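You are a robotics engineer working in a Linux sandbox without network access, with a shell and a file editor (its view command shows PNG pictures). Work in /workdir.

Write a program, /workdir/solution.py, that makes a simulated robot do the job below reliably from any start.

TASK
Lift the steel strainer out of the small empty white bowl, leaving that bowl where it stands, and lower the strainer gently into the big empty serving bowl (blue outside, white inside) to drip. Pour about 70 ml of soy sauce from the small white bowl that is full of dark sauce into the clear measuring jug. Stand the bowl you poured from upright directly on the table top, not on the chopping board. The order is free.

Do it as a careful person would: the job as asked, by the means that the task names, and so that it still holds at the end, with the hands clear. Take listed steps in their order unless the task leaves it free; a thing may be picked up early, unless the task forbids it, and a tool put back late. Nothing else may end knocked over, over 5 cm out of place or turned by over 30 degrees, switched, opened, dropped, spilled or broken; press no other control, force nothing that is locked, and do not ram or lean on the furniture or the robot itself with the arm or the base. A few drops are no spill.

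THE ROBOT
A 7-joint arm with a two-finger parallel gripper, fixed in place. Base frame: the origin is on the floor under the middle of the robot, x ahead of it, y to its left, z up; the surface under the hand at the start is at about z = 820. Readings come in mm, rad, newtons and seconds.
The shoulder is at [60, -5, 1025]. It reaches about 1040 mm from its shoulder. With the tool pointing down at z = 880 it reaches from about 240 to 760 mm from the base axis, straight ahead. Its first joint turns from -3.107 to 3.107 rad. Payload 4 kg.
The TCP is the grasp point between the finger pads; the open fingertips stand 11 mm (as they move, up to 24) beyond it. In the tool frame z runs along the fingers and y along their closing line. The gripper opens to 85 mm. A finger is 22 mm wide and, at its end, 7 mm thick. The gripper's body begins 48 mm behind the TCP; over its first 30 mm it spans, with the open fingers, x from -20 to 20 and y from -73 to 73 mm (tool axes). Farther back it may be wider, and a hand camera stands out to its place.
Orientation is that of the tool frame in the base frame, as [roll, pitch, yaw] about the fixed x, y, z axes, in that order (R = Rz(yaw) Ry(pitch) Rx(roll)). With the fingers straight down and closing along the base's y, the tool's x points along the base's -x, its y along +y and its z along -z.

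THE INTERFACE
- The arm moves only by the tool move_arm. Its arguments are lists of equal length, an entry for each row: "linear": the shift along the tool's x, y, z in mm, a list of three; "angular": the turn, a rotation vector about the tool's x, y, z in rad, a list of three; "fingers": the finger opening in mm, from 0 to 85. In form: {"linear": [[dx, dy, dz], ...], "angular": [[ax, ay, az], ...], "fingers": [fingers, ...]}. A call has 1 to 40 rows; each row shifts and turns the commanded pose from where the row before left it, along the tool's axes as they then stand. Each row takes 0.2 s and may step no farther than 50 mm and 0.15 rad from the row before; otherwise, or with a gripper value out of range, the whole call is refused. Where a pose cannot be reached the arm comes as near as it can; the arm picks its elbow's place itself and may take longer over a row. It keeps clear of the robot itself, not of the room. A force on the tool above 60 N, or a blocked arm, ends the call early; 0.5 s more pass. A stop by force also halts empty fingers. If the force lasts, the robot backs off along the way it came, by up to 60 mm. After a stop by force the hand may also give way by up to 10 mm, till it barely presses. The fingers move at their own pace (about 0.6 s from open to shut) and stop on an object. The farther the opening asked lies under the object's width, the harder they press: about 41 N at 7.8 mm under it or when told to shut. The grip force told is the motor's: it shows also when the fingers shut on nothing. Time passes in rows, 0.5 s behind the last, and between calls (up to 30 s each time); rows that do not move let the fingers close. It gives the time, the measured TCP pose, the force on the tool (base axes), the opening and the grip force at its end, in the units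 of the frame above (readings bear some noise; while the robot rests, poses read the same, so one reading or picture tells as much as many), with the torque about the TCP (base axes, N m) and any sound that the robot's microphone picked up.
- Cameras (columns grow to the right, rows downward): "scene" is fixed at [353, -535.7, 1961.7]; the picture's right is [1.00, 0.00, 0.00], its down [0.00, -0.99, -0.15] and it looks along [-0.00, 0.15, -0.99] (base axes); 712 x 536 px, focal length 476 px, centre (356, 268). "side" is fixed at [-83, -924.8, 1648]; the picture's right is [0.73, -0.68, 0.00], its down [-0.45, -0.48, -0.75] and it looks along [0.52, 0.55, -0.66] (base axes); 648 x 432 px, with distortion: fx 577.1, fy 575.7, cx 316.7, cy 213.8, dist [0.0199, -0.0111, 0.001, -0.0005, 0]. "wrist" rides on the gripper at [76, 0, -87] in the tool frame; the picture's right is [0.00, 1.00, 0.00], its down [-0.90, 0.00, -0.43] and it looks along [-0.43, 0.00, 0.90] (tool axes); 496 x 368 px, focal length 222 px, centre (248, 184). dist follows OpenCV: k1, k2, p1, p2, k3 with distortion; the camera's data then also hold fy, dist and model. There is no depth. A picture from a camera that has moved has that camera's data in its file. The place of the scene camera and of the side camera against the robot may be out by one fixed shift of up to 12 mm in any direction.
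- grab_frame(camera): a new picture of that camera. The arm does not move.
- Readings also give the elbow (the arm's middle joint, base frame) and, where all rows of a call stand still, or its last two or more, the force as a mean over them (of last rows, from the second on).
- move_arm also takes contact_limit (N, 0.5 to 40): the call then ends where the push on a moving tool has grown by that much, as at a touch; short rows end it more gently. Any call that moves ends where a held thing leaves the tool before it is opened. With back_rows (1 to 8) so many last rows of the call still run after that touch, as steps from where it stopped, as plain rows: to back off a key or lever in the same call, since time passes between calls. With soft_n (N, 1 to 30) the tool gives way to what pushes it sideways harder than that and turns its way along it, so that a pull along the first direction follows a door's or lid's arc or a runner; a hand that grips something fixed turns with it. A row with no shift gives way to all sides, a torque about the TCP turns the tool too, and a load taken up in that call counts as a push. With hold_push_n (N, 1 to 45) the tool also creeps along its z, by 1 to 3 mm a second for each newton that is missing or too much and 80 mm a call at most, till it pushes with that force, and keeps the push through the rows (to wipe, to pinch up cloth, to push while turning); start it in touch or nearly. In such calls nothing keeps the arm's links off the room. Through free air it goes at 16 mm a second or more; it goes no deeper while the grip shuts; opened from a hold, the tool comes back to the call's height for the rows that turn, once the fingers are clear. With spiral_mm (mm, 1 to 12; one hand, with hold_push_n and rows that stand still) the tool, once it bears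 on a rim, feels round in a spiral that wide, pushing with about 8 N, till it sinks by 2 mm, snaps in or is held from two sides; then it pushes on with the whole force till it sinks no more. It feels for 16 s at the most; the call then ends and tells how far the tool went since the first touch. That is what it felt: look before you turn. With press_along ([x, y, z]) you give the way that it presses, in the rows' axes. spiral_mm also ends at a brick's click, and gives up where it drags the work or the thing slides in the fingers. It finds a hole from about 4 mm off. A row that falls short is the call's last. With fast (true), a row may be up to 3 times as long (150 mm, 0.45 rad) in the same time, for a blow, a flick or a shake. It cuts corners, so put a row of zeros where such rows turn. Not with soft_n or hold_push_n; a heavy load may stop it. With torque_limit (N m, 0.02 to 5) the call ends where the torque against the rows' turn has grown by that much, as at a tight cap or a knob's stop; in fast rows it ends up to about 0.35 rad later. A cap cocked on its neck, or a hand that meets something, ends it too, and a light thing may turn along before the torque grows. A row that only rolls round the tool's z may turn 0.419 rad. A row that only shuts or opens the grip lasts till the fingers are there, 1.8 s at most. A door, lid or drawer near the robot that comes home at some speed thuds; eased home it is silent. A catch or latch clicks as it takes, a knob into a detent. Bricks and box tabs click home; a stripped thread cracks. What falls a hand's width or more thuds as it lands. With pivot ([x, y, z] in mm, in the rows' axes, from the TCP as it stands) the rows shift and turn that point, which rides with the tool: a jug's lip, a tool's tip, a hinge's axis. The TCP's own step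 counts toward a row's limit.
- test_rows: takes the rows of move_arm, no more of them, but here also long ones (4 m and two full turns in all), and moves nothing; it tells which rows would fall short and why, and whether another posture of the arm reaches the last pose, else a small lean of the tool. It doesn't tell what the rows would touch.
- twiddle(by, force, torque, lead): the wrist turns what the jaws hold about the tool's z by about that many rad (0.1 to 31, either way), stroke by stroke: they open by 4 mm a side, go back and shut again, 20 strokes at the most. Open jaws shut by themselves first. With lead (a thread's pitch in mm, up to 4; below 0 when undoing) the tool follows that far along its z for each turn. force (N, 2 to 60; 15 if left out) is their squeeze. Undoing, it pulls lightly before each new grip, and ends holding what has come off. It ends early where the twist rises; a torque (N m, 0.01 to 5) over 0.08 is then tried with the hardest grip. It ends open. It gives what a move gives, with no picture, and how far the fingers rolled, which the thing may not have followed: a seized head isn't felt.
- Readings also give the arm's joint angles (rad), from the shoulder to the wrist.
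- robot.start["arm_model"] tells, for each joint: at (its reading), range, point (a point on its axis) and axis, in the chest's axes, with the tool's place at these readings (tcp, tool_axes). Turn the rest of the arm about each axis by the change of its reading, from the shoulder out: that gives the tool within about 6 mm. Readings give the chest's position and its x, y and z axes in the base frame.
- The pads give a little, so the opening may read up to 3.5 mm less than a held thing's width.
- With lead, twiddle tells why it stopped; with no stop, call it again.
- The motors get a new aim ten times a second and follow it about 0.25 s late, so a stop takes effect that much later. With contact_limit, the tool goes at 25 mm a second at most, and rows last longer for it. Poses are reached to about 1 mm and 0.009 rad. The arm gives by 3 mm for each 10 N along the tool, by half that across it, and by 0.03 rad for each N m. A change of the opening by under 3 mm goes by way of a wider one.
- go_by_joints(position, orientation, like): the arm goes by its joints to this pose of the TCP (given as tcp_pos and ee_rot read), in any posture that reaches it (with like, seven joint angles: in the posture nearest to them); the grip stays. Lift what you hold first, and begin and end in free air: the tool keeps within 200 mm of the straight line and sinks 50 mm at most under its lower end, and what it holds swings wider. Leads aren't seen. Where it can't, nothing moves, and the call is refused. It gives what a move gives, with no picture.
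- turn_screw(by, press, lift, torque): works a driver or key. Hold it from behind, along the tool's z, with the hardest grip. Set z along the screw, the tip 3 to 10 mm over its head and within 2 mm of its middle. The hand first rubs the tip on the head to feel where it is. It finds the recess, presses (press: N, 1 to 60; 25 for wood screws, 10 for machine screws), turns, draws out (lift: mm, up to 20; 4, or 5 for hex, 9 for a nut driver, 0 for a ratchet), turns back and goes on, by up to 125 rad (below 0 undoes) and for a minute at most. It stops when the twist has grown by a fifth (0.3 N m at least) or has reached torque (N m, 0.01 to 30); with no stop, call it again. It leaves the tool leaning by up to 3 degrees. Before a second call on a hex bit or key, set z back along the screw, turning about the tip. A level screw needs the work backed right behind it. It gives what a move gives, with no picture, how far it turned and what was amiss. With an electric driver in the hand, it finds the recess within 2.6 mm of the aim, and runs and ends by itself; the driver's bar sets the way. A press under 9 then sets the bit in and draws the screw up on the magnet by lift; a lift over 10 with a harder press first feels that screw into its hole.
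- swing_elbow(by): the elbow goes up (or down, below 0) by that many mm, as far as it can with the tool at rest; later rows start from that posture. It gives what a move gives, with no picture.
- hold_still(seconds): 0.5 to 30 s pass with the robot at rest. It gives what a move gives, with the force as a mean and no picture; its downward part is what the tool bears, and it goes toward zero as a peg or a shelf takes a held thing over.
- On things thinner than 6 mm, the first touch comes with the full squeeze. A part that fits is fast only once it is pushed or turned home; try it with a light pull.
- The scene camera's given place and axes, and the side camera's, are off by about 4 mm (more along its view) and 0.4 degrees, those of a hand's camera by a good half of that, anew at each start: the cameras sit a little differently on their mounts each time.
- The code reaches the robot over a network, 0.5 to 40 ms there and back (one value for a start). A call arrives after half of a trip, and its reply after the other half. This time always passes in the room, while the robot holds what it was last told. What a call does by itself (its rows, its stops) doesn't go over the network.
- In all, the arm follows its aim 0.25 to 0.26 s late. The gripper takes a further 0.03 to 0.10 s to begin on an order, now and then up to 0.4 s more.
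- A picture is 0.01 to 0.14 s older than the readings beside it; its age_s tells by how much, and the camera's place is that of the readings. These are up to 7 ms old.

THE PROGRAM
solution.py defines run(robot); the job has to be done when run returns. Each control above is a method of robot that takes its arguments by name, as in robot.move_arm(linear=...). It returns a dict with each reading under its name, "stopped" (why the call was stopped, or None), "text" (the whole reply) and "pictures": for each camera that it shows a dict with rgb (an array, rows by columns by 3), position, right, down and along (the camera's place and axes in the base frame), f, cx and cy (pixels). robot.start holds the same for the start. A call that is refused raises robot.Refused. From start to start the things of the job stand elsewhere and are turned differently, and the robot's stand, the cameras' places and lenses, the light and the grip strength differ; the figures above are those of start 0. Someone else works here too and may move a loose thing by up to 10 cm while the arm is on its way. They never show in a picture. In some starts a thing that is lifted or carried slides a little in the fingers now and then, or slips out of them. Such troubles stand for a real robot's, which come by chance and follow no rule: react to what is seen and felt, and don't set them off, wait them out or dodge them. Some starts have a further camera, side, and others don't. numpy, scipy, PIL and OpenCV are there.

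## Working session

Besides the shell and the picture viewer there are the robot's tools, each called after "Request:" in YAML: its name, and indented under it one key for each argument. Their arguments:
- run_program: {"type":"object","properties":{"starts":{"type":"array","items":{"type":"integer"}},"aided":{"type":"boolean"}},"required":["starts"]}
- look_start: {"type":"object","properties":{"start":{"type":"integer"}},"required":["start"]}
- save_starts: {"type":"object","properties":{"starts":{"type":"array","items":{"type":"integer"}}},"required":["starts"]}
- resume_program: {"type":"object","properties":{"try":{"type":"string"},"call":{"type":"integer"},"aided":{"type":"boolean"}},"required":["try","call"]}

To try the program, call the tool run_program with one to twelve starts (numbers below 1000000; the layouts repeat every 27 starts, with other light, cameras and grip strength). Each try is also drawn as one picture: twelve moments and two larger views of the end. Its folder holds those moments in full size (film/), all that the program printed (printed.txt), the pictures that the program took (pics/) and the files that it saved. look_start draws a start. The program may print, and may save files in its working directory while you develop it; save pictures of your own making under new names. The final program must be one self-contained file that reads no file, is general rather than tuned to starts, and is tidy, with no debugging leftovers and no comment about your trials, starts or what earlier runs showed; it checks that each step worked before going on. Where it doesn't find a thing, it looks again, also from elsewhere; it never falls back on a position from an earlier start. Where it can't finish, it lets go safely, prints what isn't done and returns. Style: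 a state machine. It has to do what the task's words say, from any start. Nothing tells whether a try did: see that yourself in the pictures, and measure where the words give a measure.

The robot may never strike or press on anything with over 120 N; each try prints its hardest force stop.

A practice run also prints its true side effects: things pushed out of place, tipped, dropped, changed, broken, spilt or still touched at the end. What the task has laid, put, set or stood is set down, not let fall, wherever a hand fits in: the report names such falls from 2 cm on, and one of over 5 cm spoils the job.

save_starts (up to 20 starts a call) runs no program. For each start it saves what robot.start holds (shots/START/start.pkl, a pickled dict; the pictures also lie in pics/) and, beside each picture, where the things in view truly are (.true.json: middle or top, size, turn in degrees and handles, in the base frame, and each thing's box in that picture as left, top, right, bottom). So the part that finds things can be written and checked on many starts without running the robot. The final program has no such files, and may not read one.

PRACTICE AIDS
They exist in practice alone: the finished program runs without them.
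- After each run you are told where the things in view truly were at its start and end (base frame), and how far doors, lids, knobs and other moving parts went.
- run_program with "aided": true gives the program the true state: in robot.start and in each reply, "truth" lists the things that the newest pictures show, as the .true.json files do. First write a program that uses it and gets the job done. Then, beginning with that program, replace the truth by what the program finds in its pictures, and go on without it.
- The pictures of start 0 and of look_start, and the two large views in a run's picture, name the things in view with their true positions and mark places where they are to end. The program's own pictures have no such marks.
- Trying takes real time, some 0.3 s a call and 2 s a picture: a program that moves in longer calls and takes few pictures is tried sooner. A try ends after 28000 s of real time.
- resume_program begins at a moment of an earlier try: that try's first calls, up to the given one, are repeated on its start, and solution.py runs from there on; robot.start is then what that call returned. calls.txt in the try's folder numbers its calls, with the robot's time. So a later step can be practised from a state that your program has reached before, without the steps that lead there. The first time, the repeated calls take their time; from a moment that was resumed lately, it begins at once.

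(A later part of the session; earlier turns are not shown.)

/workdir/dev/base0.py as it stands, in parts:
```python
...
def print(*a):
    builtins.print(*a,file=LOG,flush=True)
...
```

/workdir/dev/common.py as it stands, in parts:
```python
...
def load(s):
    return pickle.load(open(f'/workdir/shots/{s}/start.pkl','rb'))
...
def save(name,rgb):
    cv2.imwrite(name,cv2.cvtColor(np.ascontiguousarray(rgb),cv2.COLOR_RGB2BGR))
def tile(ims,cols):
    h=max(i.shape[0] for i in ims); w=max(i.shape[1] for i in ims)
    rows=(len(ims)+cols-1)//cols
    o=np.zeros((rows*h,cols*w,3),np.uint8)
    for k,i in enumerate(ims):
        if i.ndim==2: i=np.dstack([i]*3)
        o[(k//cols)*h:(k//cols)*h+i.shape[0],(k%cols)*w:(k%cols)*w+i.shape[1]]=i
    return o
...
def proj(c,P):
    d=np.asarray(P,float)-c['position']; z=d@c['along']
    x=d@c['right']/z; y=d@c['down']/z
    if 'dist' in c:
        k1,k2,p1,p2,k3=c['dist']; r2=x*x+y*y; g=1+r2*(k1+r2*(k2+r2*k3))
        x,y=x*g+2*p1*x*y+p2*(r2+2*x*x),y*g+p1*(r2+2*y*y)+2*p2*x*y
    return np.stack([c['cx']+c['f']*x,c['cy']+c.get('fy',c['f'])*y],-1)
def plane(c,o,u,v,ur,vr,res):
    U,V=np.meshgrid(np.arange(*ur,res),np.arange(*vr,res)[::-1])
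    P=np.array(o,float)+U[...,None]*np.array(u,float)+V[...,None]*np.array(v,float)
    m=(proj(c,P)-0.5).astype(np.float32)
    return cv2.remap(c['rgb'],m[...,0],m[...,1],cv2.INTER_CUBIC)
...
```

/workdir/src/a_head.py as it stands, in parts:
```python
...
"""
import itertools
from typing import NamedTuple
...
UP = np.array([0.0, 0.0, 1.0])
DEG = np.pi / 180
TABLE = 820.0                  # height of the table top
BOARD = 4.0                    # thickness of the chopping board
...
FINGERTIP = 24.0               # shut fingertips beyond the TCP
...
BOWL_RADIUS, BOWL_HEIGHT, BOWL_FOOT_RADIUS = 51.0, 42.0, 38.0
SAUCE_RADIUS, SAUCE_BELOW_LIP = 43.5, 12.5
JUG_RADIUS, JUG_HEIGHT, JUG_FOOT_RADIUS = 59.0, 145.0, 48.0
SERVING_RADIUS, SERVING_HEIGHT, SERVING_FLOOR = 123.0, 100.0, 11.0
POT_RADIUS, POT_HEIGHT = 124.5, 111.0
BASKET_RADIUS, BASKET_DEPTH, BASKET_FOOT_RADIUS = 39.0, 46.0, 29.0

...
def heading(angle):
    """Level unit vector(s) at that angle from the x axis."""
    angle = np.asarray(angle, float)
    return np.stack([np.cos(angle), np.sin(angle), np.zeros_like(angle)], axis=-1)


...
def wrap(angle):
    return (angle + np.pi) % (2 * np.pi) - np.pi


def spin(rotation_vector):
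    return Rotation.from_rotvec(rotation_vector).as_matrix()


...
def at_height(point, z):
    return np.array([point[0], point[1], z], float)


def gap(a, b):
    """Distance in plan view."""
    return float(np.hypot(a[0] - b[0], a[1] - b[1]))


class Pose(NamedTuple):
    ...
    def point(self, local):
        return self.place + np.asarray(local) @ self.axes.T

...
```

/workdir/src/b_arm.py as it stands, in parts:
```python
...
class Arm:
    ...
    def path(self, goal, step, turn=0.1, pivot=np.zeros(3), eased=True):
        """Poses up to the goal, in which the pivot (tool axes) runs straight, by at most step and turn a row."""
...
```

View /workdir/dev/t.png

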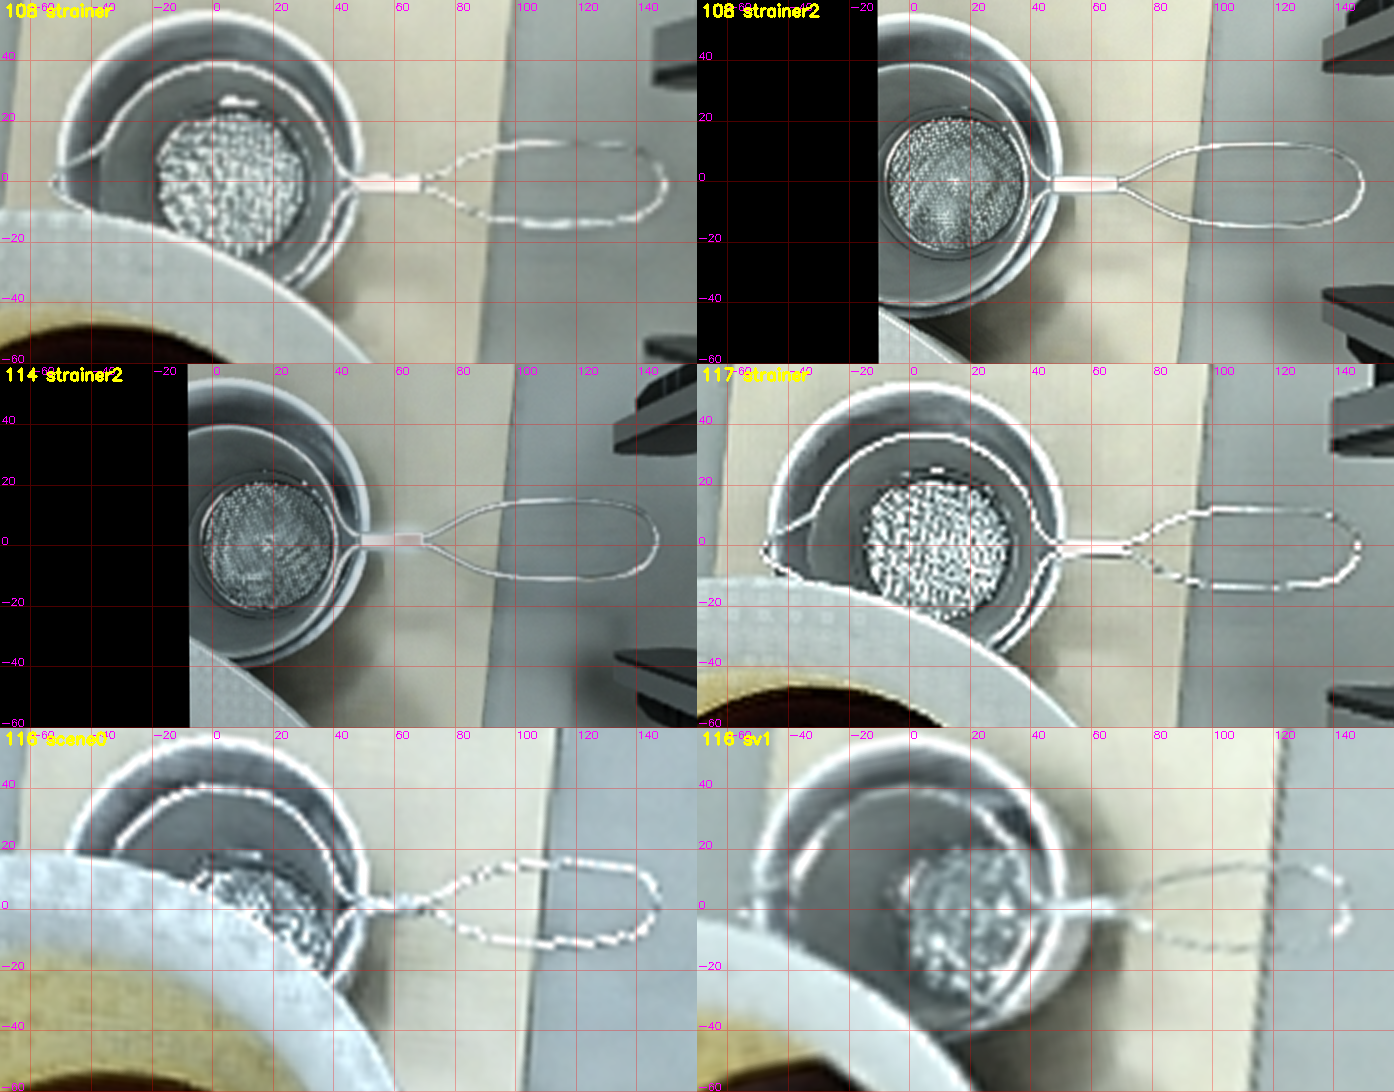

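```bash
cd /workdir; cat > src/c_view.py <<'E'
# ---------------------------------------------------------------- pictures

def box_corners(xs, ys, zs):
    return np.array(list(itertools.product(xs, ys, zs)), float)


def circle(radius, z=0.0, points=72):
    return radius * heading(np.linspace(0, 2 * np.pi, points)) + z * UP


def edge_fields(grey, usable):
    """Per pixel: the unit gradient, and the doubled angle of any edge or thin line; both fade out in the grain."""
    gradient = cv2.Sobel(grey, cv2.CV_32F, 1, 0) + 1j * cv2.Sobel(grey, cv2.CV_32F, 0, 1)
    grain = max(3.0 * np.median(np.abs(gradient[usable])), 8.0) if usable.any() else 8.0
    power = np.abs(gradient) ** 2
    doubled = ndimage.gaussian_filter(gradient ** 2, 0.9) / (ndimage.gaussian_filter(power, 0.9) + grain ** 2)
    return usable * gradient / np.sqrt(power + grain ** 2), usable * doubled, power


class View:
    """A picture with its camera."""

    def __init__(self, picture, tool=None, opening=0.0):
        axes = np.column_stack([picture[name] for name in ("right", "down", "along")])
        self.camera = Pose(np.array(picture["position"], float), axes)
        self.focal = np.array([picture["f"], picture.get("fy", picture["f"])])
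        self.centre = np.array([picture["cx"], picture["cy"]]) - 0.5
        self.distortion = picture.get("dist")
        self.tool = tool
        self.rgb = np.asarray(picture["rgb"], np.float32)
        self.grey = cv2.GaussianBlur(self.rgb.mean(axis=2), (0, 0), 0.7)
        self.white = np.percentile(self.grey, 99)
        self.usable = np.zeros(self.grey.shape, np.uint8)
        self.usable[2:-2, 2:-2] = 1
        if tool is not None:
            self.mask_fingers(opening / 2)

    def mask_fingers(self, half):
        for side in (-1, 1):
            pad = box_corners((-13, 13), (side * (half - 2), side * (half + 15)), (-20, FINGERTIP + 1))
            knuckle = box_corners((-20, 20), (side * (half - 2), side * (half + 31)), (-17,))
            root = box_corners((-20, 20), (0, side * 74), (-70,))
            for part in (pad, np.vstack([knuckle, root])):
                hull = cv2.convexHull(self.project(self.tool.point(part)).round().astype(np.int32))
                cv2.fillConvexPoly(self.usable, hull, 0)

    def project(self, points):
        local = (points - self.camera.place) @ self.camera.axes
        flat = np.clip(local[..., :2] / np.maximum(local[..., 2:], 1e-3), -2.0, 2.0)
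        if self.distortion is not None:
            k1, k2, p1, p2, k3 = self.distortion
            x, y = flat[..., 0], flat[..., 1]
            r2 = np.minimum(x * x + y * y, 1.0)
            stretch = 1 + r2 * (k1 + r2 * (k2 + r2 * k3))
            flat = np.stack([x * stretch + 2 * p1 * x * y + p2 * (r2 + 2 * x * x),
                             y * stretch + 2 * p2 * x * y + p1 * (r2 + 2 * y * y)], axis=-1)
        return (self.centre + self.focal * flat).astype(np.float32)

    @staticmethod
    def sample(image, pixels):
        """The image's values at a table of pixels; zero outside."""
        if np.iscomplexobj(image):
            return View.sample(image.real, pixels) + 1j * View.sample(image.imag, pixels)
        return cv2.remap(image.astype(np.float32), pixels, None, cv2.INTER_LINEAR)

    @functools.cached_property
    def edges(self):
        return edge_fields(self.grey, self.usable > 0)

    def trace(self, curves, polarity=0):
        """How well edges follow each of many curves (curve, point, xyz).

        Polarity 1 asks for a counter-clockwise curve that is brighter inside, -1 darker inside, 0 for any line.
        Returns the agreement (up to 1), the same weighted by contrast, and the share of each curve in view.
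        """
        pixels = self.project(curves)
        along = np.gradient(pixels[..., 0] + 1j * pixels[..., 1], axis=1)
        inward = -1j * along / (np.abs(along) + 1e-6)
        unit, doubled, power = self.edges
        if polarity:
            agreement = polarity * (self.sample(unit, pixels) * inward.conj()).real
            contrast = self.sample(power ** 0.25, pixels)
        else:
            agreement = (self.sample(doubled, pixels) * inward.conj() ** 2).real
            contrast = self.sample(cv2.GaussianBlur(power, (0, 0), 1.2) ** 0.25, pixels)
        return agreement.mean(axis=1), (agreement * contrast).mean(axis=1), self.sample(self.usable, pixels).mean(axis=1)

    def fit(self, outlines, start, spans, samples=11):
        """Search round start for the values that lay outlines(values) best on the picture.

        outlines gives a list of (curves, polarity) for a table of values.
        Returns the values, the agreement of what is in view, and the share in view.
        """
        best, spans = np.array(start, float), np.array(spans, float)
        for _ in range(4):
            values = best + spans * np.array(list(itertools.product(np.linspace(-1, 1, samples), repeat=len(best))))
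            agreement, strength, seen = np.mean([self.trace(*outline) for outline in outlines(values)], axis=0)
            winner = strength.argmax()
            best, spans, samples = values[winner], spans * 2.0 / (samples - 1), 5
        return best, agreement[winner] / max(seen[winner], 0.25), seen[winner]


class Grid:
    """Square cells over a patch of the table."""

    def __init__(self, centre, reach, cell):
        steps = np.arange(-reach, reach + cell, cell)
        self.cell = cell
        self.points = np.stack([*np.meshgrid(centre[0] + steps, centre[1] + steps), np.zeros((len(steps),) * 2)], -1)

    def offsets(self, radius):
        steps = np.arange(-int(radius / self.cell) - 3, int(radius / self.cell) + 4) * self.cell
        return steps[None, :] + 1j * steps[:, None]

    def mean_over(self, field, weights):
        """Round every cell, the real part of the field's mean under complex weights."""
        total = sum(cv2.filter2D(part(field).astype(np.float32), -1, part(weights), borderType=cv2.BORDER_CONSTANT)
                    for part in (np.real, np.imag) if part(weights).any())
        return total / np.abs(weights).sum()

    def ring(self, view, radius, z, polarity=0):
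        """For every cell, how well the view shows a level circle round it at height z."""
        pixels = view.project(self.points + z * UP)
        unit, doubled, _ = edge_fields(view.sample(view.grey, pixels), view.sample(view.usable, pixels) > 0.99)
        offsets = self.offsets(radius)
        band = np.exp(-0.5 * ((np.abs(offsets) - radius) / (0.7 * self.cell)) ** 2)
        outward = np.exp(1j * np.angle(offsets))
        found = self.mean_over(unit, -polarity * band * outward) if polarity else self.mean_over(doubled, band * outward ** 2)
        return np.maximum(found, 0.0)

    def share(self, view, mask, radius, z):
        """For every cell, the share of the visible disc round it at height z that the mask covers."""
        pixels = view.project(self.points + z * UP)
        disc = (np.abs(self.offsets(radius)) < radius) * 1.0
        covered, seen = (self.mean_over(view.sample(image, pixels), disc) for image in (mask * view.usable, view.usable))
        return covered / np.maximum(seen, 0.2)

    def peaks(self, score, count, apart=45.0):
        score, places = score.copy(), []
        for _ in range(count):
            place = self.points[np.unravel_index(score.argmax(), score.shape)]
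            places.append(place)
            score[np.linalg.norm(self.points - place, axis=-1) < apart] = -np.inf
        return places


E
sed -i 's/^import itertools/import functools\nimport itertools/' src/a_head.py
cat > dev/lab.py <<'E'
import sys,glob,pickle,importlib.util,numpy as np,cv2,time
sys.path.insert(0,'/workdir/dev')
from common import *
src=''.join(open(f).read() for f in sorted(glob.glob('/workdir/src/[a-z]_*.py')))
open('/workdir/dev/sol.py','w').write(src)
import sol as S
from sol import *
def V(d): return View(d['pic'],None if d['tool'] is None else Pose(*d['tool']),d['w'])
def data(pat='016_start*'):
    for f in sorted(glob.glob(f'/workdir/runs/{pat}/data.pkl')): yield f.split('/')[-2],pickle.load(open(f,'rb'))
def tpos(T,n):
    t=T[n]; c=np.array(t['centre'],float)
    if n=='measuring jug':
        h=np.array(t['handles'][0])-c; h[2]=0; c=c-12*h/np.linalg.norm(h)
    if n=='steel strainer': c=c-47.5*heading(t['yaw']*DEG)
    c[2]=0; return c
E
python3 - <<'E'
import sys; sys.path.insert(0,'dev')
from lab import *
np.set_printoptions(linewidth=200,precision=2,suppress=True)
Ds=[D for _,D in data() if 'bowl' in D]
def scan(view,name,z,radii,pol):
    out=[]
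    for r in radii:
        L=[]
        for D in Ds:
            v=V(D[view]); c=tpos(D[view]['truth'],name); zz=z+(D[view]['truth'][name]['foot_top_z'][0]-820 if name=='small bowl' else 0)
            b,ag,seen=v.fit(lambda X:[(circle(r,zz)+np.c_[X,np.zeros(len(X))][:,None],pol)],c[:2],[3,3],5)
            L.append(ag)
        out.append(f'{r}:{np.mean(L):.2f}/{np.min(L):.2f}')
    print(view,name,z,pol,' '.join(out))
scan('jug','measuring jug',965,np.arange(56,63),0)
scan('jug','measuring jug',965,np.arange(56,63),-1)
scan('jug','measuring jug',824,np.arange(40,55,2),0)
scan('jug','measuring jug',824,np.arange(40,55,2),1)
scan('jug','measuring jug',824,np.arange(40,55,2),-1)
scan('serving','serving bowl',920,np.arange(119,128),0)
scan('serving','serving bowl',920,np.arange(119,128),1)
scan('bowl','small bowl',862,np.arange(48,54),1)
scan('bowl','small bowl',849.5,np.arange(40,47),-1)
D=Ds[0]; v=V(D['strainer2']); im=v.rgb.astype(np.uint8).copy(); im[v.usable==0,0]=160
v=V(D['jug']); im2=v.rgb.astype(np.uint8).copy(); im2[v.usable==0,0]=160
ims=[]
for D in Ds[:6]:
    c=tpos(D['jug']['truth'],'measuring jug'); ims.append(plane(D['jug']['pic'],c+965*UP,[1,0,0],[0,1,0],(-85,85),(-85,85),0.52))
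save('dev/t.png',np.vstack([tile([im,im2],2)[:,:981],tile(ims,3)[:,:981]]))
E
```

```text
jug measuring jug 965 0 56:0.79/0.61 57:0.82/0.77 58:0.82/0.78 59:0.79/0.73 60:0.70/0.63 61:0.57/0.42 62:0.49/0.40
jug measuring jug 965 -1 56:0.79/0.62 57:0.83/0.67 58:0.77/0.47 59:0.60/0.34 60:0.53/0.36 61:0.47/0.30 62:0.43/0.27
jug measuring jug 824 0 40:0.93/0.90 42:0.91/0.89 44:0.94/0.92 46:0.95/0.93 48:0.97/0.94 50:0.97/0.96 52:0.91/0.89 54:0.50/0.47
jug measuring jug 824 1 40:0.18/0.06 42:0.23/0.16 44:0.17/0.10 46:0.78/0.30 48:0.99/0.95 50:0.98/0.96 52:0.51/0.41 54:0.39/0.34
jug measuring jug 824 -1 40:0.96/0.90 42:0.97/0.96 44:0.34/0.09 46:0.06/-0.04 48:0.06/-0.03 50:0.04/-0.10 52:-0.24/-0.67 54:0.14/0.00
serving serving bowl 920 0 119:0.78/0.59 120:0.86/0.64 121:0.91/0.80 122:0.94/0.88 123:0.95/0.90 124:0.95/0.89 125:0.92/0.85 126:0.87/0.72 127:0.79/0.58
serving serving bowl 920 1 119:0.36/0.11 120:0.36/0.30 121:0.43/0.26 122:0.66/0.30 123:0.77/0.25 124:0.78/0.45 125:0.76/0.49 126:0.63/0.34 127:0.51/0.27
bowl small bowl 862 1 48:-0.01/-0.10 49:0.45/0.03 50:0.91/0.57 51:0.99/0.99 52:0.97/0.89 53:0.73/0.36
bowl small bowl 849.5 -1 40:0.72/0.49 41:0.90/0.63 42:0.98/0.97 43:0.99/0.98 44:0.99/0.99 45:0.99/0.97 46:0.98/0.95
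```

View /workdir/dev/t.png

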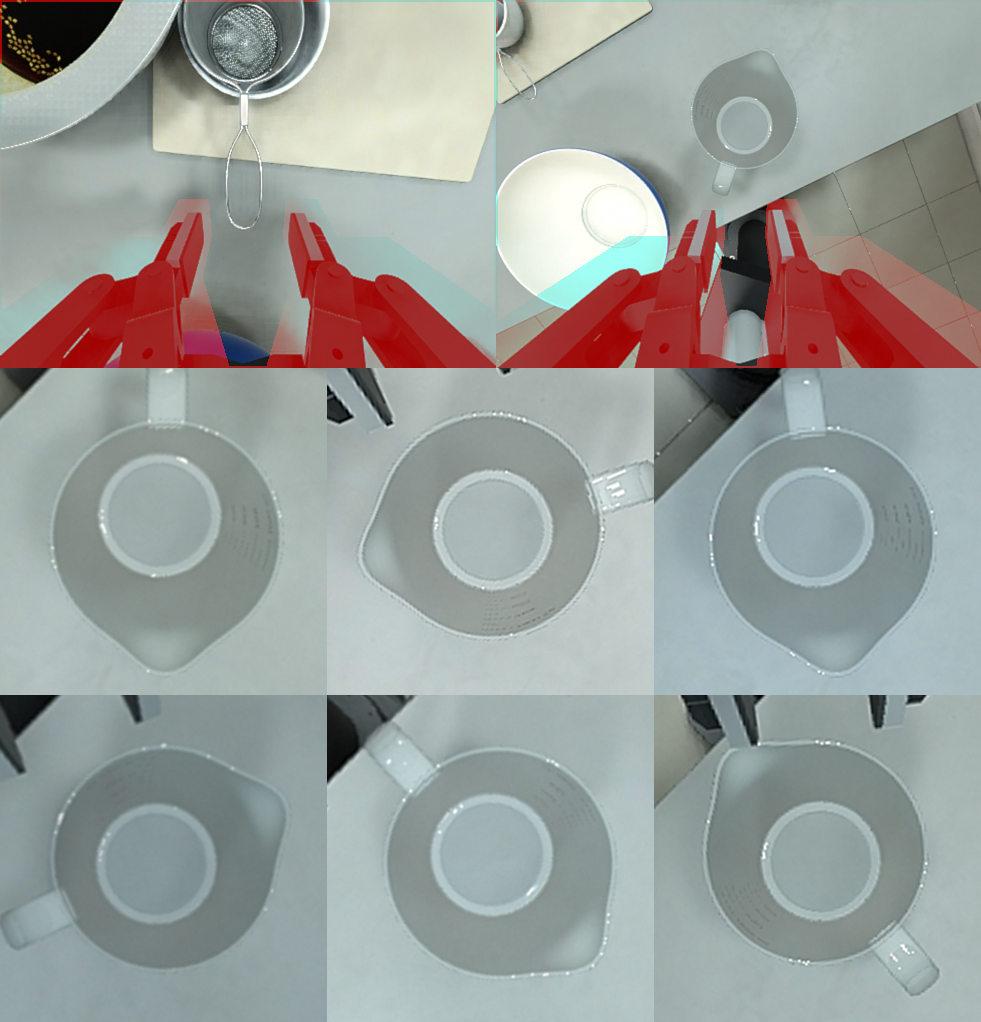

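```bash
cd /workdir; python3 - <<'E'
s=open('src/c_view.py').read()
s=s.replace('''            knuckle = box_corners((-20, 20), (side * (half - 2), side * (half + 31)), (-17,))
            root = box_corners((-20, 20), (0, side * 74), (-70,))
            for part in (pad, np.vstack([knuckle, root])):''','''            links = np.vstack([box_corners((-15, 15), (side * (half - 2), side * (half + 16)), (-15,)),
                               box_corners((-15, 15), (side * (half - 2), side * (half + 30)), (-26,)),
                               box_corners((-21, 21), (0, side * 72), (-70,))])
            for part in (pad, links):''')
open('src/c_view.py','w').write(s)
s=open('src/a_head.py').read()
s=s.replace("JUG_RADIUS, JUG_HEIGHT, JUG_FOOT_RADIUS = 59.0, 145.0, 48.0","JUG_RADIUS, JUG_HEIGHT, JUG_FOOT_RADII = 58.0, 145.0, (41.5, 49.0)")
s=s.replace("= 123.0, 100.0, 11.0","= 123.5, 100.0, 11.0").replace("= 39.0, 46.0, 29.0","= 38.5, 46.0, 29.0")
open('src/a_head.py','w').write(s)
E
cat > src/d_things.py <<'E'
# ---------------------------------------------------------------- the things
# Each kind has signs(), a map of where a view suggests it, and measure(), which fits its outline
# to a close view near a guess and returns a Find, or None if it is not there.

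class Find(NamedTuple):
    place: np.ndarray
    yaw: float = 0.0


def level(values):
    """Rows of (x, y, ...) as offsets that can be added to a curve."""
    return np.column_stack([values[:, :2], np.zeros(len(values))])[:, None]


def disc_share(view, mask, centre, radius):
    pixels = view.project(centre + np.array([circle(part * radius, points=24) for part in (0.3, 0.6, 0.8, 1.0)]))
    return view.sample(mask * view.usable, pixels).sum() / max(view.sample(view.usable, pixels).sum(), 1.0)


def sauce_mask(view):
    return view.rgb[..., 2] < 0.25 * view.white


class ServingBowl:
    name, top, view_distance = "serving bowl", TABLE + SERVING_HEIGHT, 330.0

    @classmethod
    def signs(cls, view, grid):
        pale = grid.share(view, view.grey > 0.6 * view.white, 0.85 * SERVING_RADIUS, cls.top)
        return grid.ring(view, SERVING_RADIUS, cls.top) * np.clip(4 * pale - 2.8, 0, 1)

    @classmethod
    def measure(cls, view, guess):
        rim = circle(SERVING_RADIUS, cls.top, 120)
        xy, agreement, seen = view.fit(lambda values: [(rim + level(values), 0)], guess[:2], (6, 6))
        place = at_height(xy, cls.top)
        pale = disc_share(view, view.grey > 0.5 * view.white, place, 0.9 * SERVING_RADIUS)
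        cls.note = (agreement, seen, pale)
        return Find(place) if agreement > 0.6 and seen > 0.3 and pale > 0.7 else None


class Pot:
    name, top = "pot", TABLE + POT_HEIGHT

    @classmethod
    def signs(cls, view, grid):
        return grid.ring(view, POT_RADIUS, cls.top)


class Jug:
    name, top, view_distance = "measuring jug", TABLE + JUG_HEIGHT, 260.0
    rings = [(JUG_RADIUS, top, 0), (JUG_FOOT_RADII[0], TABLE + 4, -1), (JUG_FOOT_RADII[1], TABLE + 4, 1)]

    @classmethod
    def signs(cls, view, grid):
        rim, inner, outer = (grid.ring(view, *ring) for ring in cls.rings)
        foot = ndimage.maximum_filter(inner + outer, 3) / 2
        return np.sqrt(rim * foot)

    @classmethod
    def measure(cls, view, guess):
        def outlines(values):
            return [(circle(radius, z) + level(values), polarity) for radius, z, polarity in cls.rings]

        xy, agreement, seen = view.fit(outlines, guess[:2], (6, 6))
        cls.note = (agreement, seen, *[view.trace(*o)[0][0] for o in outlines(xy[None])])
        return Find(at_height(xy, cls.top)) if agreement > 0.55 and seen > 0.3 else None


class SauceBowl:
    name, top, view_distance = "sauce bowl", TABLE + BOWL_HEIGHT + BOARD / 2, 330.0

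    @classmethod
    def signs(cls, view, grid):
        lip = grid.ring(view, BOWL_RADIUS, cls.top, 1)
        sauce = grid.ring(view, SAUCE_RADIUS - 1, cls.top - SAUCE_BELOW_LIP, -1)
        dark = grid.share(view, sauce_mask(view), 30.0, cls.top - SAUCE_BELOW_LIP)
        return (2 * lip + sauce) / 3 * np.clip(3 * dark - 0.3, 0, 1)

    @classmethod
    def measure(cls, view, guess):
        lip = circle(BOWL_RADIUS, cls.top)
        xy, agreement, seen = view.fit(lambda values: [(lip + level(values), 1)], guess[:2], (6, 6))
        place = at_height(xy, cls.top)
        dark = disc_share(view, sauce_mask(view), place - SAUCE_BELOW_LIP * UP, 30.0)
        white = disc_share(view, view.rgb.min(axis=2) > 0.8 * view.rgb.max(axis=2), place, 0) 
        cls.note = (agreement, seen, dark)
        return Find(place) if agreement > 0.65 and seen > 0.5 and dark > 0.3 else None


def wire(*corners, points=24):
    """A curve through level corners, with evenly spaced points."""
    corners = np.array(corners, float)
    run = np.r_[0, np.cumsum(np.linalg.norm(np.diff(corners, axis=0), axis=1))]
    stations = np.linspace(0, run[-1], points)
    return np.column_stack([np.interp(stations, run, corners[:, 0]), np.interp(stations, run, corners[:, 1]), 0 * stations])


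class Strainer:
    """Its frame lies in the middle of the basket's rim, with x along the handle."""

    name, top, view_distance = "strainer", TABLE + 53.0, 280.0
    half_loop = np.array([(48, 1), (69, 1.5), (80, 7), (90, 11), (100, 13), (112, 13.5), (128, 13), (138, 11), (145, 6.5), (148, 0)])
    wires = [wire(*half_loop), wire(*half_loop * (1, -1)), circle(BASKET_RADIUS, points=48)]

    @classmethod
    def signs(cls, view, grid):
        rim = grid.ring(view, BASKET_RADIUS, cls.top)
        score = np.zeros_like(rim)
        for place in grid.peaks(rim, 1 + rim.size // 15000, apart=25.0):
            values = np.array([(place[0], place[1], yaw) for yaw in np.arange(0, 360, 1.5) * DEG])
            agreement = np.mean([view.trace(*outline)[0] for outline in cls.outlines(values)], axis=0)
            score[(grid.points == place).all(axis=-1)] = max(agreement.max(), 0.0)
        return score

    @classmethod
    def outlines(cls, values):
        """values: rows of x, y, yaw and, optionally, the height."""
        turns = spin(np.outer(values[:, 2], UP)).transpose(0, 2, 1)
        heights = values[:, 3, None, None] if values.shape[1] > 3 else cls.top
        return [(curve @ turns + level(values) + heights * UP, 0) for curve in cls.wires]

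    @classmethod
    def measure(cls, view, guess):
        values = np.array([(guess[0], guess[1], yaw) for yaw in np.arange(0, 360, 1.0) * DEG])
        agreement = np.mean([view.trace(*outline)[0] for outline in cls.outlines(values)], axis=0)
        best, agreement, seen = view.fit(cls.outlines, values[agreement.argmax()], (5, 5, 3 * DEG), 9)
        cls.note = (agreement, seen)
        return Find(at_height(best, cls.top), best[2]) if agreement > 0.55 and seen > 0.5 else None


def likely_places(kind, views, grid, count):
    """The places in the grid that the views together suggest most."""
    total = sum(ndimage.maximum_filter(kind.signs(view, grid), int((12 if view.tool else 30) / grid.cell)) ** 2
                for view in views)
    kind.total = total = ndimage.gaussian_filter(total, 2)
    return [at_height(place, kind.top) for place in grid.peaks(total, count)]


def spot(kind, view, near, reach=130.0):
    """Find a thing in one close view, within reach of where it is expected."""
    grid = Grid(near, reach, 1.5)
    for guess in grid.peaks(kind.signs(view, grid), 2):
        find = kind.measure(view, guess)
        if find:
            return find
    return None


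E
cat > dev/ev1.py <<'E'
from lab import *
K={'serving bowl':ServingBowl,'measuring jug':Jug,'small bowl':SauceBowl,'steel strainer':Strainer}
grid=Grid((400,-200),800,2.5)
for run,D in data(sys.argv[1] if len(sys.argv)>1 else '016_start*'):
    t0=time.time()
    views=[V(D[n]) for n in D if n[:2] in('sv','sc')]
    T=D[[n for n in D if n[:2] in('sv','sc')][-1]]['truth']; out=[]
    for n,k in K.items():
        P=likely_places(k,views,grid,3); e=[gap(p,tpos(T,n)) for p in P]
        sc=[k.total[(grid.points[...,:2]==p[:2]).all(-1)][0] for p in P]
        out.append(f"{k.__name__[:5]} e{e[0]:.0f} {sc[0]:.2f}/{sc[1]:.2f}")
    print(run,len(views),' | '.join(out),f'{time.time()-t0:.1f}s')
E
cd dev; python3 ev1.py
```

```text
016_start108 5 Servi e1 2.63/0.62 | Jug e2 1.20/0.33 | Sauce e8 1.38/0.16 | Strai e10 0.59/0.43 10.2s
016_start109 5 Servi e5 3.62/0.69 | Jug e4 1.33/0.43 | Sauce e4 1.88/0.09 | Strai e15 0.83/0.52 8.6s
016_start110 5 Servi e4 3.37/0.36 | Jug e3 0.65/0.30 | Sauce e3 1.95/0.18 | Strai e12 0.79/0.63 7.5s
016_start111 5 Servi e5 2.54/0.86 | Jug e6 1.19/0.61 | Sauce e1 2.06/0.21 | Strai e8 1.00/0.72 7.8s
016_start112 3 Servi e3 0.72/0.17 | Jug e11 0.37/0.20 | Sauce e5 1.14/0.09 | Strai e12 0.63/0.43 4.1s
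016_start113 5 Servi e3 2.60/0.33 | Jug e4 0.70/0.43 | Sauce e4 2.05/0.13 | Strai e16 0.78/0.66 7.1s
016_start114 5 Servi e1 2.67/0.33 | Jug e4 0.83/0.29 | Sauce e5 1.87/0.14 | Strai e16 0.78/0.51 6.9s
016_start115 3 Servi e1 1.18/0.16 | Jug e2 0.52/0.24 | Sauce e4 1.21/0.08 | Strai e22 0.47/0.24 4.1s
016_start116 5 Servi e3 3.46/0.34 | Jug e4 0.93/0.24 | Sauce e4 1.72/0.16 | Strai e10 0.77/0.60 7.7s
016_start117 5 Servi e3 2.97/0.63 | Jug e3 1.46/0.27 | Sauce e2 1.93/0.14 | Strai e18 0.98/0.60 7.1s
016_start118 5 Servi e2 3.49/0.35 | Jug e4 1.40/0.38 | Sauce e2 1.90/0.16 | Strai e16 0.78/0.37 7.5s
016_start119 5 Servi e2 2.59/0.59 | Jug e8 1.43/0.31 | Sauce e3 2.23/0.16 | Strai e13 1.22/0.66 7.5s
```

```bash
cd /workdir/dev; cat > ev2.py <<'E'
from lab import *
np.set_printoptions(linewidth=200,precision=2,suppress=True)
K={'serving bowl':(ServingBowl,['serving']),'measuring jug':(Jug,['jug']),'small bowl':(SauceBowl,['bowl']),'steel strainer':(Strainer,['strainer','strainer2'])}
rng=np.random.default_rng(0)
for n,(k,vs) in K.items():
    print('==',n); false=[]
    for run,D in data(sys.argv[1] if len(sys.argv)>1 else '016_start*'):
        if 'bowl' not in D: continue
        for vn in vs:
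            v=V(D[vn]); T=D[vn]['truth']; c=tpos(T,n); t0=time.time()
            f=spot(k,v,c+np.r_[rng.uniform(-70,70,2),0])
            print(run,vn,None if f is None else (f.place-c)[:2],'' if f is None or k is not Strainer else round(wrap(f.yaw-T[n]['yaw']*DEG)/DEG,1),np.array(k.note),f'{time.time()-t0:.2f}s')
        for vn in ('jug','serving','strainer','bowl','sv1'):
            v=V(D[vn]); T=D[vn]['truth']; c=tpos(T,n); g=Grid(v.camera.place,330,1.5)
            for p in g.peaks(k.signs(v,g),4):
                if gap(p,c)>25:
                    f=k.measure(v,p)
                    if k.note[1]>0.3: false.append((round(float(k.note[0]),2),bool(f),run[-3:],vn,np.round(p[:2]),np.array(k.note)))
    for x in sorted(false,key=lambda x:-x[0]-x[1])[:5]: print('  false',*x)
E
python3 ev2.py
```

```text
== serving bowl
016_start108 serving [ 1.07 -0.83]  [0.97 0.85 1.  ] 0.04s
016_start109 serving [-2.26  3.46]  [0.89 0.84 1.  ] 0.04s
016_start111 serving [ 2.96 -0.66]  [0.97 0.87 1.  ] 0.04s
016_start114 serving [-1.52 -2.32]  [0.95 0.85 1.  ] 0.04s
016_start116 serving [3.01 0.66]  [0.94 0.85 1.  ] 0.05s
016_start117 serving [-1.93  2.58]  [0.97 0.84 1.  ] 0.04s
016_start118 serving [-2.11 -0.6 ]  [0.92 0.84 1.  ] 0.04s
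016_start119 serving [-0.2  -0.81]  [0.99 0.85 1.  ] 0.04s
  false 0.52 False 108 bowl [ 226. -752.] [0.52 0.3  1.  ]
  false 0.49 False 116 jug [292.  36.] [0.49 0.43 1.  ]
  false 0.47 False 109 bowl [ 282. -657.] [0.47 0.46 0.95]
  false 0.45 False 116 serving [829.  23.] [0.45 0.35 1.  ]
  false 0.45 False 116 bowl [ 254. -700.] [0.45 0.5  0.93]
== measuring jug
016_start108 jug [ 0.8  -2.85]  [0.92 1.   0.8  0.98 0.99] 0.06s
016_start109 jug [-0.54  2.58]  [0.94 1.   0.84 0.98 0.99] 0.07s
016_start111 jug [ 2.11 -5.75]  [0.93 1.   0.82 0.98 0.99] 0.05s
016_start114 jug [ 0.39 -0.34]  [0.91 1.   0.77 0.97 0.99] 0.05s
016_start116 jug [ 4.65 -3.04]  [0.93 1.   0.82 0.98 0.99] 0.05s
016_start117 jug [-1.44  2.87]  [0.93 0.99 0.8  0.98 0.99] 0.05s
016_start118 jug [0.23 2.81]  [0.93 1.   0.81 0.98 0.99] 0.05s
016_start119 jug [-0.27  1.6 ]  [0.93 1.   0.82 0.97 0.99] 0.06s
  false 0.54 False 111 bowl [ 588. -451.] [0.54 0.74 0.12 0.87 0.22]
  false 0.53 False 119 bowl [ 581. -387.] [0.53 0.97 0.24 0.92 0.39]
  false 0.49 False 116 bowl [ 654. -389.] [0.49 0.99 0.16 0.81 0.48]
  false 0.37 False 108 bowl [ 666. -454.] [0.37 0.53 0.05 0.33 0.2 ]
  false 0.37 False 109 sv1 [ 695. -320.] [ 0.37  1.    0.8   0.53 -0.21]
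== small bowl
016_start108 bowl [-0.34  1.96]  [0.99 1.   1.  ] 0.05s
016_start109 bowl [1.2  3.78]  [1.   1.   0.81] 0.06s
016_start111 bowl [ 2.27 -1.37]  [1. 1. 1.] 0.05s
016_start114 bowl [-2.48 -0.81]  [0.99 1.   1.  ] 0.07s
016_start116 bowl [ 1.36 -1.34]  [0.97 1.   0.84] 0.05s
016_start117 bowl [-0.1   1.81]  [0.99 1.   0.78] 0.05s
016_start118 bowl [-0.27  0.69]  [1.   1.   0.89] 0.06s
016_start119 bowl [-0.65 -0.7 ]  [0.99 1.   0.84] 0.05s
  false 0.65 False 108 sv1 [ 140. -120.] [0.65 0.43 0.36]
  false 0.63 False 116 jug [ 91. -78.] [0.63 0.58 0.25]
  false 0.61 False 111 jug [ 124. -209.] [0.61 0.36 0.6 ]
  false 0.61 False 111 serving [105. -78.] [0.61 0.52 0.23]
  false 0.61 False 118 jug [  52. -326.] [0.61 0.6  0.96]
== steel strainer
016_start108 strainer None  [0.28 1.  ] 0.09s
016_start108 strainer2 [-1.74  3.2 ] 0.1 [0.84 0.88] 0.06s
016_start109 strainer None  [0.18 1.  ] 0.09s
016_start109 strainer2 [-4.26  5.82] -0.1 [0.73 0.88] 0.06s
016_start111 strainer None  [0.14 1.  ] 0.09s
016_start111 strainer2 [-1.02  3.03] -0.1 [0.79 0.87] 0.06s
016_start114 strainer [-13.05  -4.24] -5.6 [0.58 1.  ] 0.06s
016_start114 strainer2 [-6.11  1.81] -0.2 [0.66 0.88] 0.06s
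016_start116 strainer None  [0.35 0.78] 0.13s
016_start116 strainer2 [-0.26  0.24] -0.8 [0.8  0.88] 0.09s
016_start117 strainer [-13.35  -1.61] -62.8 [0.56 1.  ] 0.06s
016_start117 strainer2 [-3.67  4.99] 0.8 [0.71 0.89] 0.07s
016_start118 strainer [-12.38  -2.58] -5.7 [0.6 1. ] 0.10s
016_start118 strainer2 [-3.14  2.16] 0.0 [0.72 0.89] 0.10s
016_start119 strainer [-12.45  -4.44] -5.9 [0.6 1. ] 0.08s
016_start119 strainer2 [-3.18  1.66] -0.2 [0.82 0.88] 0.08s
  false 0.59 True 108 jug [ 127. -289.] [0.59 0.68]
  false 0.58 True 114 sv1 [ 656. -546.] [0.58 0.76]
  false 0.54 False 118 sv1 [ 588. -393.] [0.54 1.  ]
  false 0.53 False 117 jug [-166. -632.] [0.53 1.  ]
  false 0.51 False 114 jug [ 374. -152.] [0.51 1.  ]
```

```bash
cd /workdir/dev; python3 - <<'E'
from lab import *
ims=[]
for s,n in [(109,'strainer'),(111,'strainer'),(116,'strainer'),(114,'strainer2')]:
    D=pickle.load(open(f'../runs/016_start{s}/data.pkl','rb')); v=V(D[n])
    k=cv2.getStructuringElement(cv2.MORPH_ELLIPSE,(7,7))
    th=cv2.morphologyEx(v.grey,cv2.MORPH_TOPHAT,k); bh=cv2.morphologyEx(v.grey,cv2.MORPH_BLACKHAT,k)
    sl=np.s_[0:250,130:370]
    ims+= [v.rgb.astype(np.uint8)[sl],np.clip(th*6,0,255).astype(np.uint8)[sl],np.clip(bh*6,0,255).astype(np.uint8)[sl]]
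save('t.png',tile(ims,6))
E
```

```text
(no output)
```

View /workdir/dev/t.png

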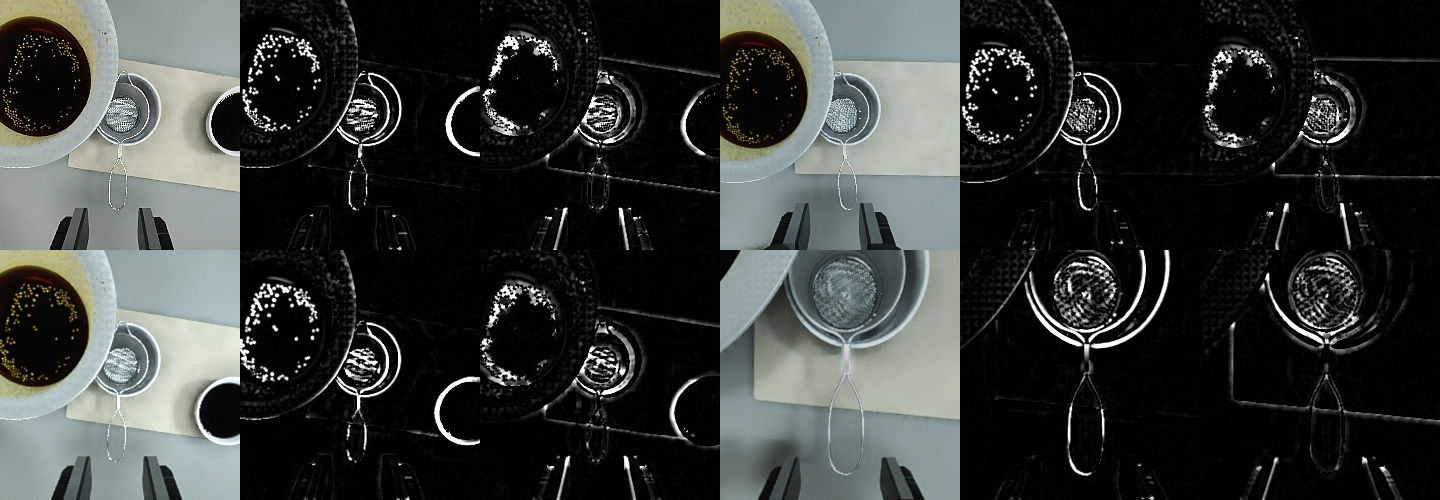

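```bash
cd /workdir; python3 - <<'E'
s=open('src/c_view.py').read()
s=s.replace('''    def trace(self, curves, polarity=0):''','''    @functools.cached_property
    def glints(self):
        """The same view with only thin bright lines left in it."""
        view = copy.copy(self)
        view.__dict__.pop("edges", None)
        view.grey = cv2.morphologyEx(self.grey, cv2.MORPH_TOPHAT, cv2.getStructuringElement(cv2.MORPH_ELLIPSE, (7, 7)))
        return view

    def trace(self, curves, polarity=0):''')
s=s.replace('''    grain = max(3.0 * np.median(np.abs(gradient[usable])), 8.0) if usable.any() else 8.0
''','''    grain = max(3.0 * np.median(np.abs(gradient[usable])), 10.0) if usable.any() else 10.0
''')
s=s.replace('''        score, places = score.copy(), []
        for _ in range(count):
            place = self.points[np.unravel_index(score.argmax(), score.shape)]
            places.append(place)
            score[np.linalg.norm(self.points - place, axis=-1) < apart] = -np.inf
        return places
''','''        """The cells (row, column) of the highest local maxima, best first."""
        crests = (score == ndimage.maximum_filter(score, 2 * int(apart / self.cell) + 1)) & (score > 0)
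        return [tuple(cell) for cell in np.argwhere(crests)[np.argsort(-score[crests])[:count]]]
''').replace("apart=45.0","apart=30.0")
open('src/c_view.py','w').write(s)
s=open('src/a_head.py').read()
s=s.replace("import functools","import copy\nimport functools")
open('src/a_head.py','w').write(s)
s=open('src/d_things.py').read()
a=s.index("    @classmethod\n    def signs(cls, view, grid):\n        rim = grid.ring(view, BASKET"); b=s.index("def likely_places")
s=s[:a]+'''    @classmethod
    def outlines(cls, values):
        """values: rows of x, y, yaw and, optionally, the height."""
        turns = spin(np.outer(values[:, 2], UP)).transpose(0, 2, 1)
        heights = values[:, 3, None, None] if values.shape[1] > 3 else cls.top
        return [(curve @ turns + level(values) + heights * UP, 0) for curve in cls.wires]

    @classmethod
    def best_yaw(cls, view, place):
        values = np.array([(place[0], place[1], yaw) for yaw in np.arange(0, 360, 1.0) * DEG])
        left, right = (view.glints.trace(*outline)[0] for outline in cls.outlines(values)[:2])
        both = np.minimum(left, right)
        return values[both.argmax(), 2], max(both.max(), 0.0)

    @classmethod
    def signs(cls, view, grid):
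        rim = grid.ring(view.glints, BASKET_RADIUS, cls.top)
        score = np.zeros_like(rim)
        for cell in grid.peaks(rim, 40, apart=5.0):
            score[cell] = np.sqrt(rim[cell] * cls.best_yaw(view, grid.points[cell])[1])
        return score

    @classmethod
    def measure(cls, view, guess):
        start = (guess[0], guess[1], cls.best_yaw(view, guess)[0])
        best, agreement, seen = view.glints.fit(cls.outlines, start, (5, 5, 3 * DEG), 9)
        cls.note = (agreement, seen, *[view.glints.trace(*o)[0][0] for o in cls.outlines(best[None])])
        return Find(at_height(best, cls.top), best[2]) if agreement > 0.55 and seen > 0.5 else None


'''+s[b:]
s=s.replace("return [at_height(place, kind.top) for place in grid.peaks(total, count)]","return [at_height(grid.points[cell], kind.top) for cell in grid.peaks(total, count)]")
s=s.replace('''    for guess in grid.peaks(kind.signs(view, grid), 2):
        find = kind.measure(view, guess)''','''    for cell in grid.peaks(kind.signs(view, grid), 3, apart=10.0):
        find = kind.measure(view, grid.points[cell])''')
open('src/d_things.py','w').write(s)
s=open('dev/ev2.py').read()
s=s.replace("for p in g.peaks(k.signs(v,g),4):","for p in [g.points[c] for c in g.peaks(k.signs(v,g),4)]:").replace("for n,(k,vs) in K.items():","for n,(k,vs) in K.items():\n    if len(sys.argv)>2 and sys.argv[2] not in n: continue")
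open('dev/ev2.py','w').write(s)
E
cd dev; python3 ev2.py '016_start*' strainer; python3 ev1.py
```

```text
== steel strainer
016_start108 strainer [-4.64 -0.32] -1.0 [0.56 1.   0.51 0.64 0.52] 0.32s
016_start108 strainer2 [-1.92  2.31] -0.4 [0.83 0.88 0.74 0.86 0.58] 0.34s
016_start109 strainer [-6.95  4.72] -1.0 [0.55 1.   0.52 0.57 0.57] 0.31s
016_start109 strainer2 [-4.04  5.85] -0.0 [0.72 0.88 0.56 0.75 0.59] 0.31s
016_start111 strainer [-5.71  0.04] -2.7 [0.59 1.   0.58 0.68 0.51] 0.27s
016_start111 strainer2 [0.22 1.7 ] -0.1 [0.81 0.86 0.7  0.83 0.55] 0.26s
016_start114 strainer None  [0.27 1.   0.28 0.29 0.23] 0.35s
016_start114 strainer2 [-2.94  0.87] 0.4 [0.73 0.86 0.54 0.82 0.54] 0.29s
016_start116 strainer None  [0.29 1.   0.32 0.3  0.26] 0.35s
016_start116 strainer2 [0.12 0.55] -0.3 [0.81 0.88 0.69 0.83 0.6 ] 0.25s
016_start117 strainer [-11.04   2.18] -2.7 [0.56 1.   0.52 0.58 0.59] 0.29s
016_start117 strainer2 [-2.93  4.51] 0.7 [0.7  0.89 0.54 0.76 0.56] 0.29s
016_start118 strainer [-9.16  1.31] -2.7 [0.56 1.   0.56 0.59 0.52] 0.30s
016_start118 strainer2 [-2.98  2.35] 0.3 [0.73 0.89 0.61 0.77 0.58] 0.25s
016_start119 strainer [-9.84 -2.12] -3.5 [0.62 1.   0.65 0.73 0.48] 0.35s
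016_start119 strainer2 [-2.93  1.04] -0.1 [0.83 0.88 0.73 0.86 0.6 ] 0.34s
  false 0.48 False 117 sv1 [ 138. -434.] [0.48 0.79 0.52 0.21 0.41]
  false 0.43 False 108 jug [ 205. -445.] [0.43 0.83 0.08 0.08 0.92]
  false 0.43 False 114 bowl [ 914. -512.] [0.43 0.6  0.15 0.22 0.4 ]
  false 0.43 False 119 jug [ 516. -334.] [0.43 0.7  0.38 0.34 0.17]
  false 0.42 False 109 bowl [ 767. -488.] [0.42 1.   0.63 0.47 0.17]
016_start108 5 Servi e1 2.63/0.25 | Jug e2 1.20/0.33 | Sauce e8 1.38/0.16 | Strai e11 0.48/0.17 7.3s
016_start109 5 Servi e5 3.62/0.21 | Jug e4 1.33/0.43 | Sauce e4 1.88/0.09 | Strai e14 0.37/0.14 7.3s
016_start110 5 Servi e4 3.37/0.22 | Jug e3 0.65/0.30 | Sauce e3 1.95/0.18 | Strai e21 0.40/0.13 7.4s
016_start111 5 Servi e5 2.54/0.31 | Jug e6 1.19/0.61 | Sauce e1 2.06/0.21 | Strai e8 0.81/0.23 7.4s
016_start112 3 Servi e3 0.72/0.17 | Jug e11 0.37/0.20 | Sauce e5 1.14/0.09 | Strai e10 0.19/0.11 5.5s
016_start113 5 Servi e3 2.60/0.11 | Jug e4 0.70/0.43 | Sauce e4 2.05/0.13 | Strai e13 0.58/0.19 12.3s
016_start114 5 Servi e1 2.67/0.25 | Jug e4 0.83/0.29 | Sauce e5 1.87/0.14 | Strai e13 0.54/0.13 13.1s
016_start115 3 Servi e1 1.18/0.08 | Jug e2 0.52/0.24 | Sauce e4 1.21/0.08 | Strai e31 0.26/0.09 6.7s
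016_start116 5 Servi e3 3.46/0.26 | Jug e4 0.93/0.24 | Sauce e4 1.72/0.16 | Strai e10 0.43/0.16 11.4s
016_start117 5 Servi e3 2.97/0.21 | Jug e3 1.46/0.27 | Sauce e2 1.93/0.14 | Strai e18 0.36/0.26 15.7s
016_start118 5 Servi e2 3.49/0.28 | Jug e4 1.40/0.38 | Sauce e2 1.90/0.16 | Strai e8 0.53/0.18 14.7s
016_start119 5 Servi e2 2.59/0.22 | Jug e8 1.43/0.31 | Sauce e3 2.23/0.16 | Strai e13 0.74/0.19 13.0s
```

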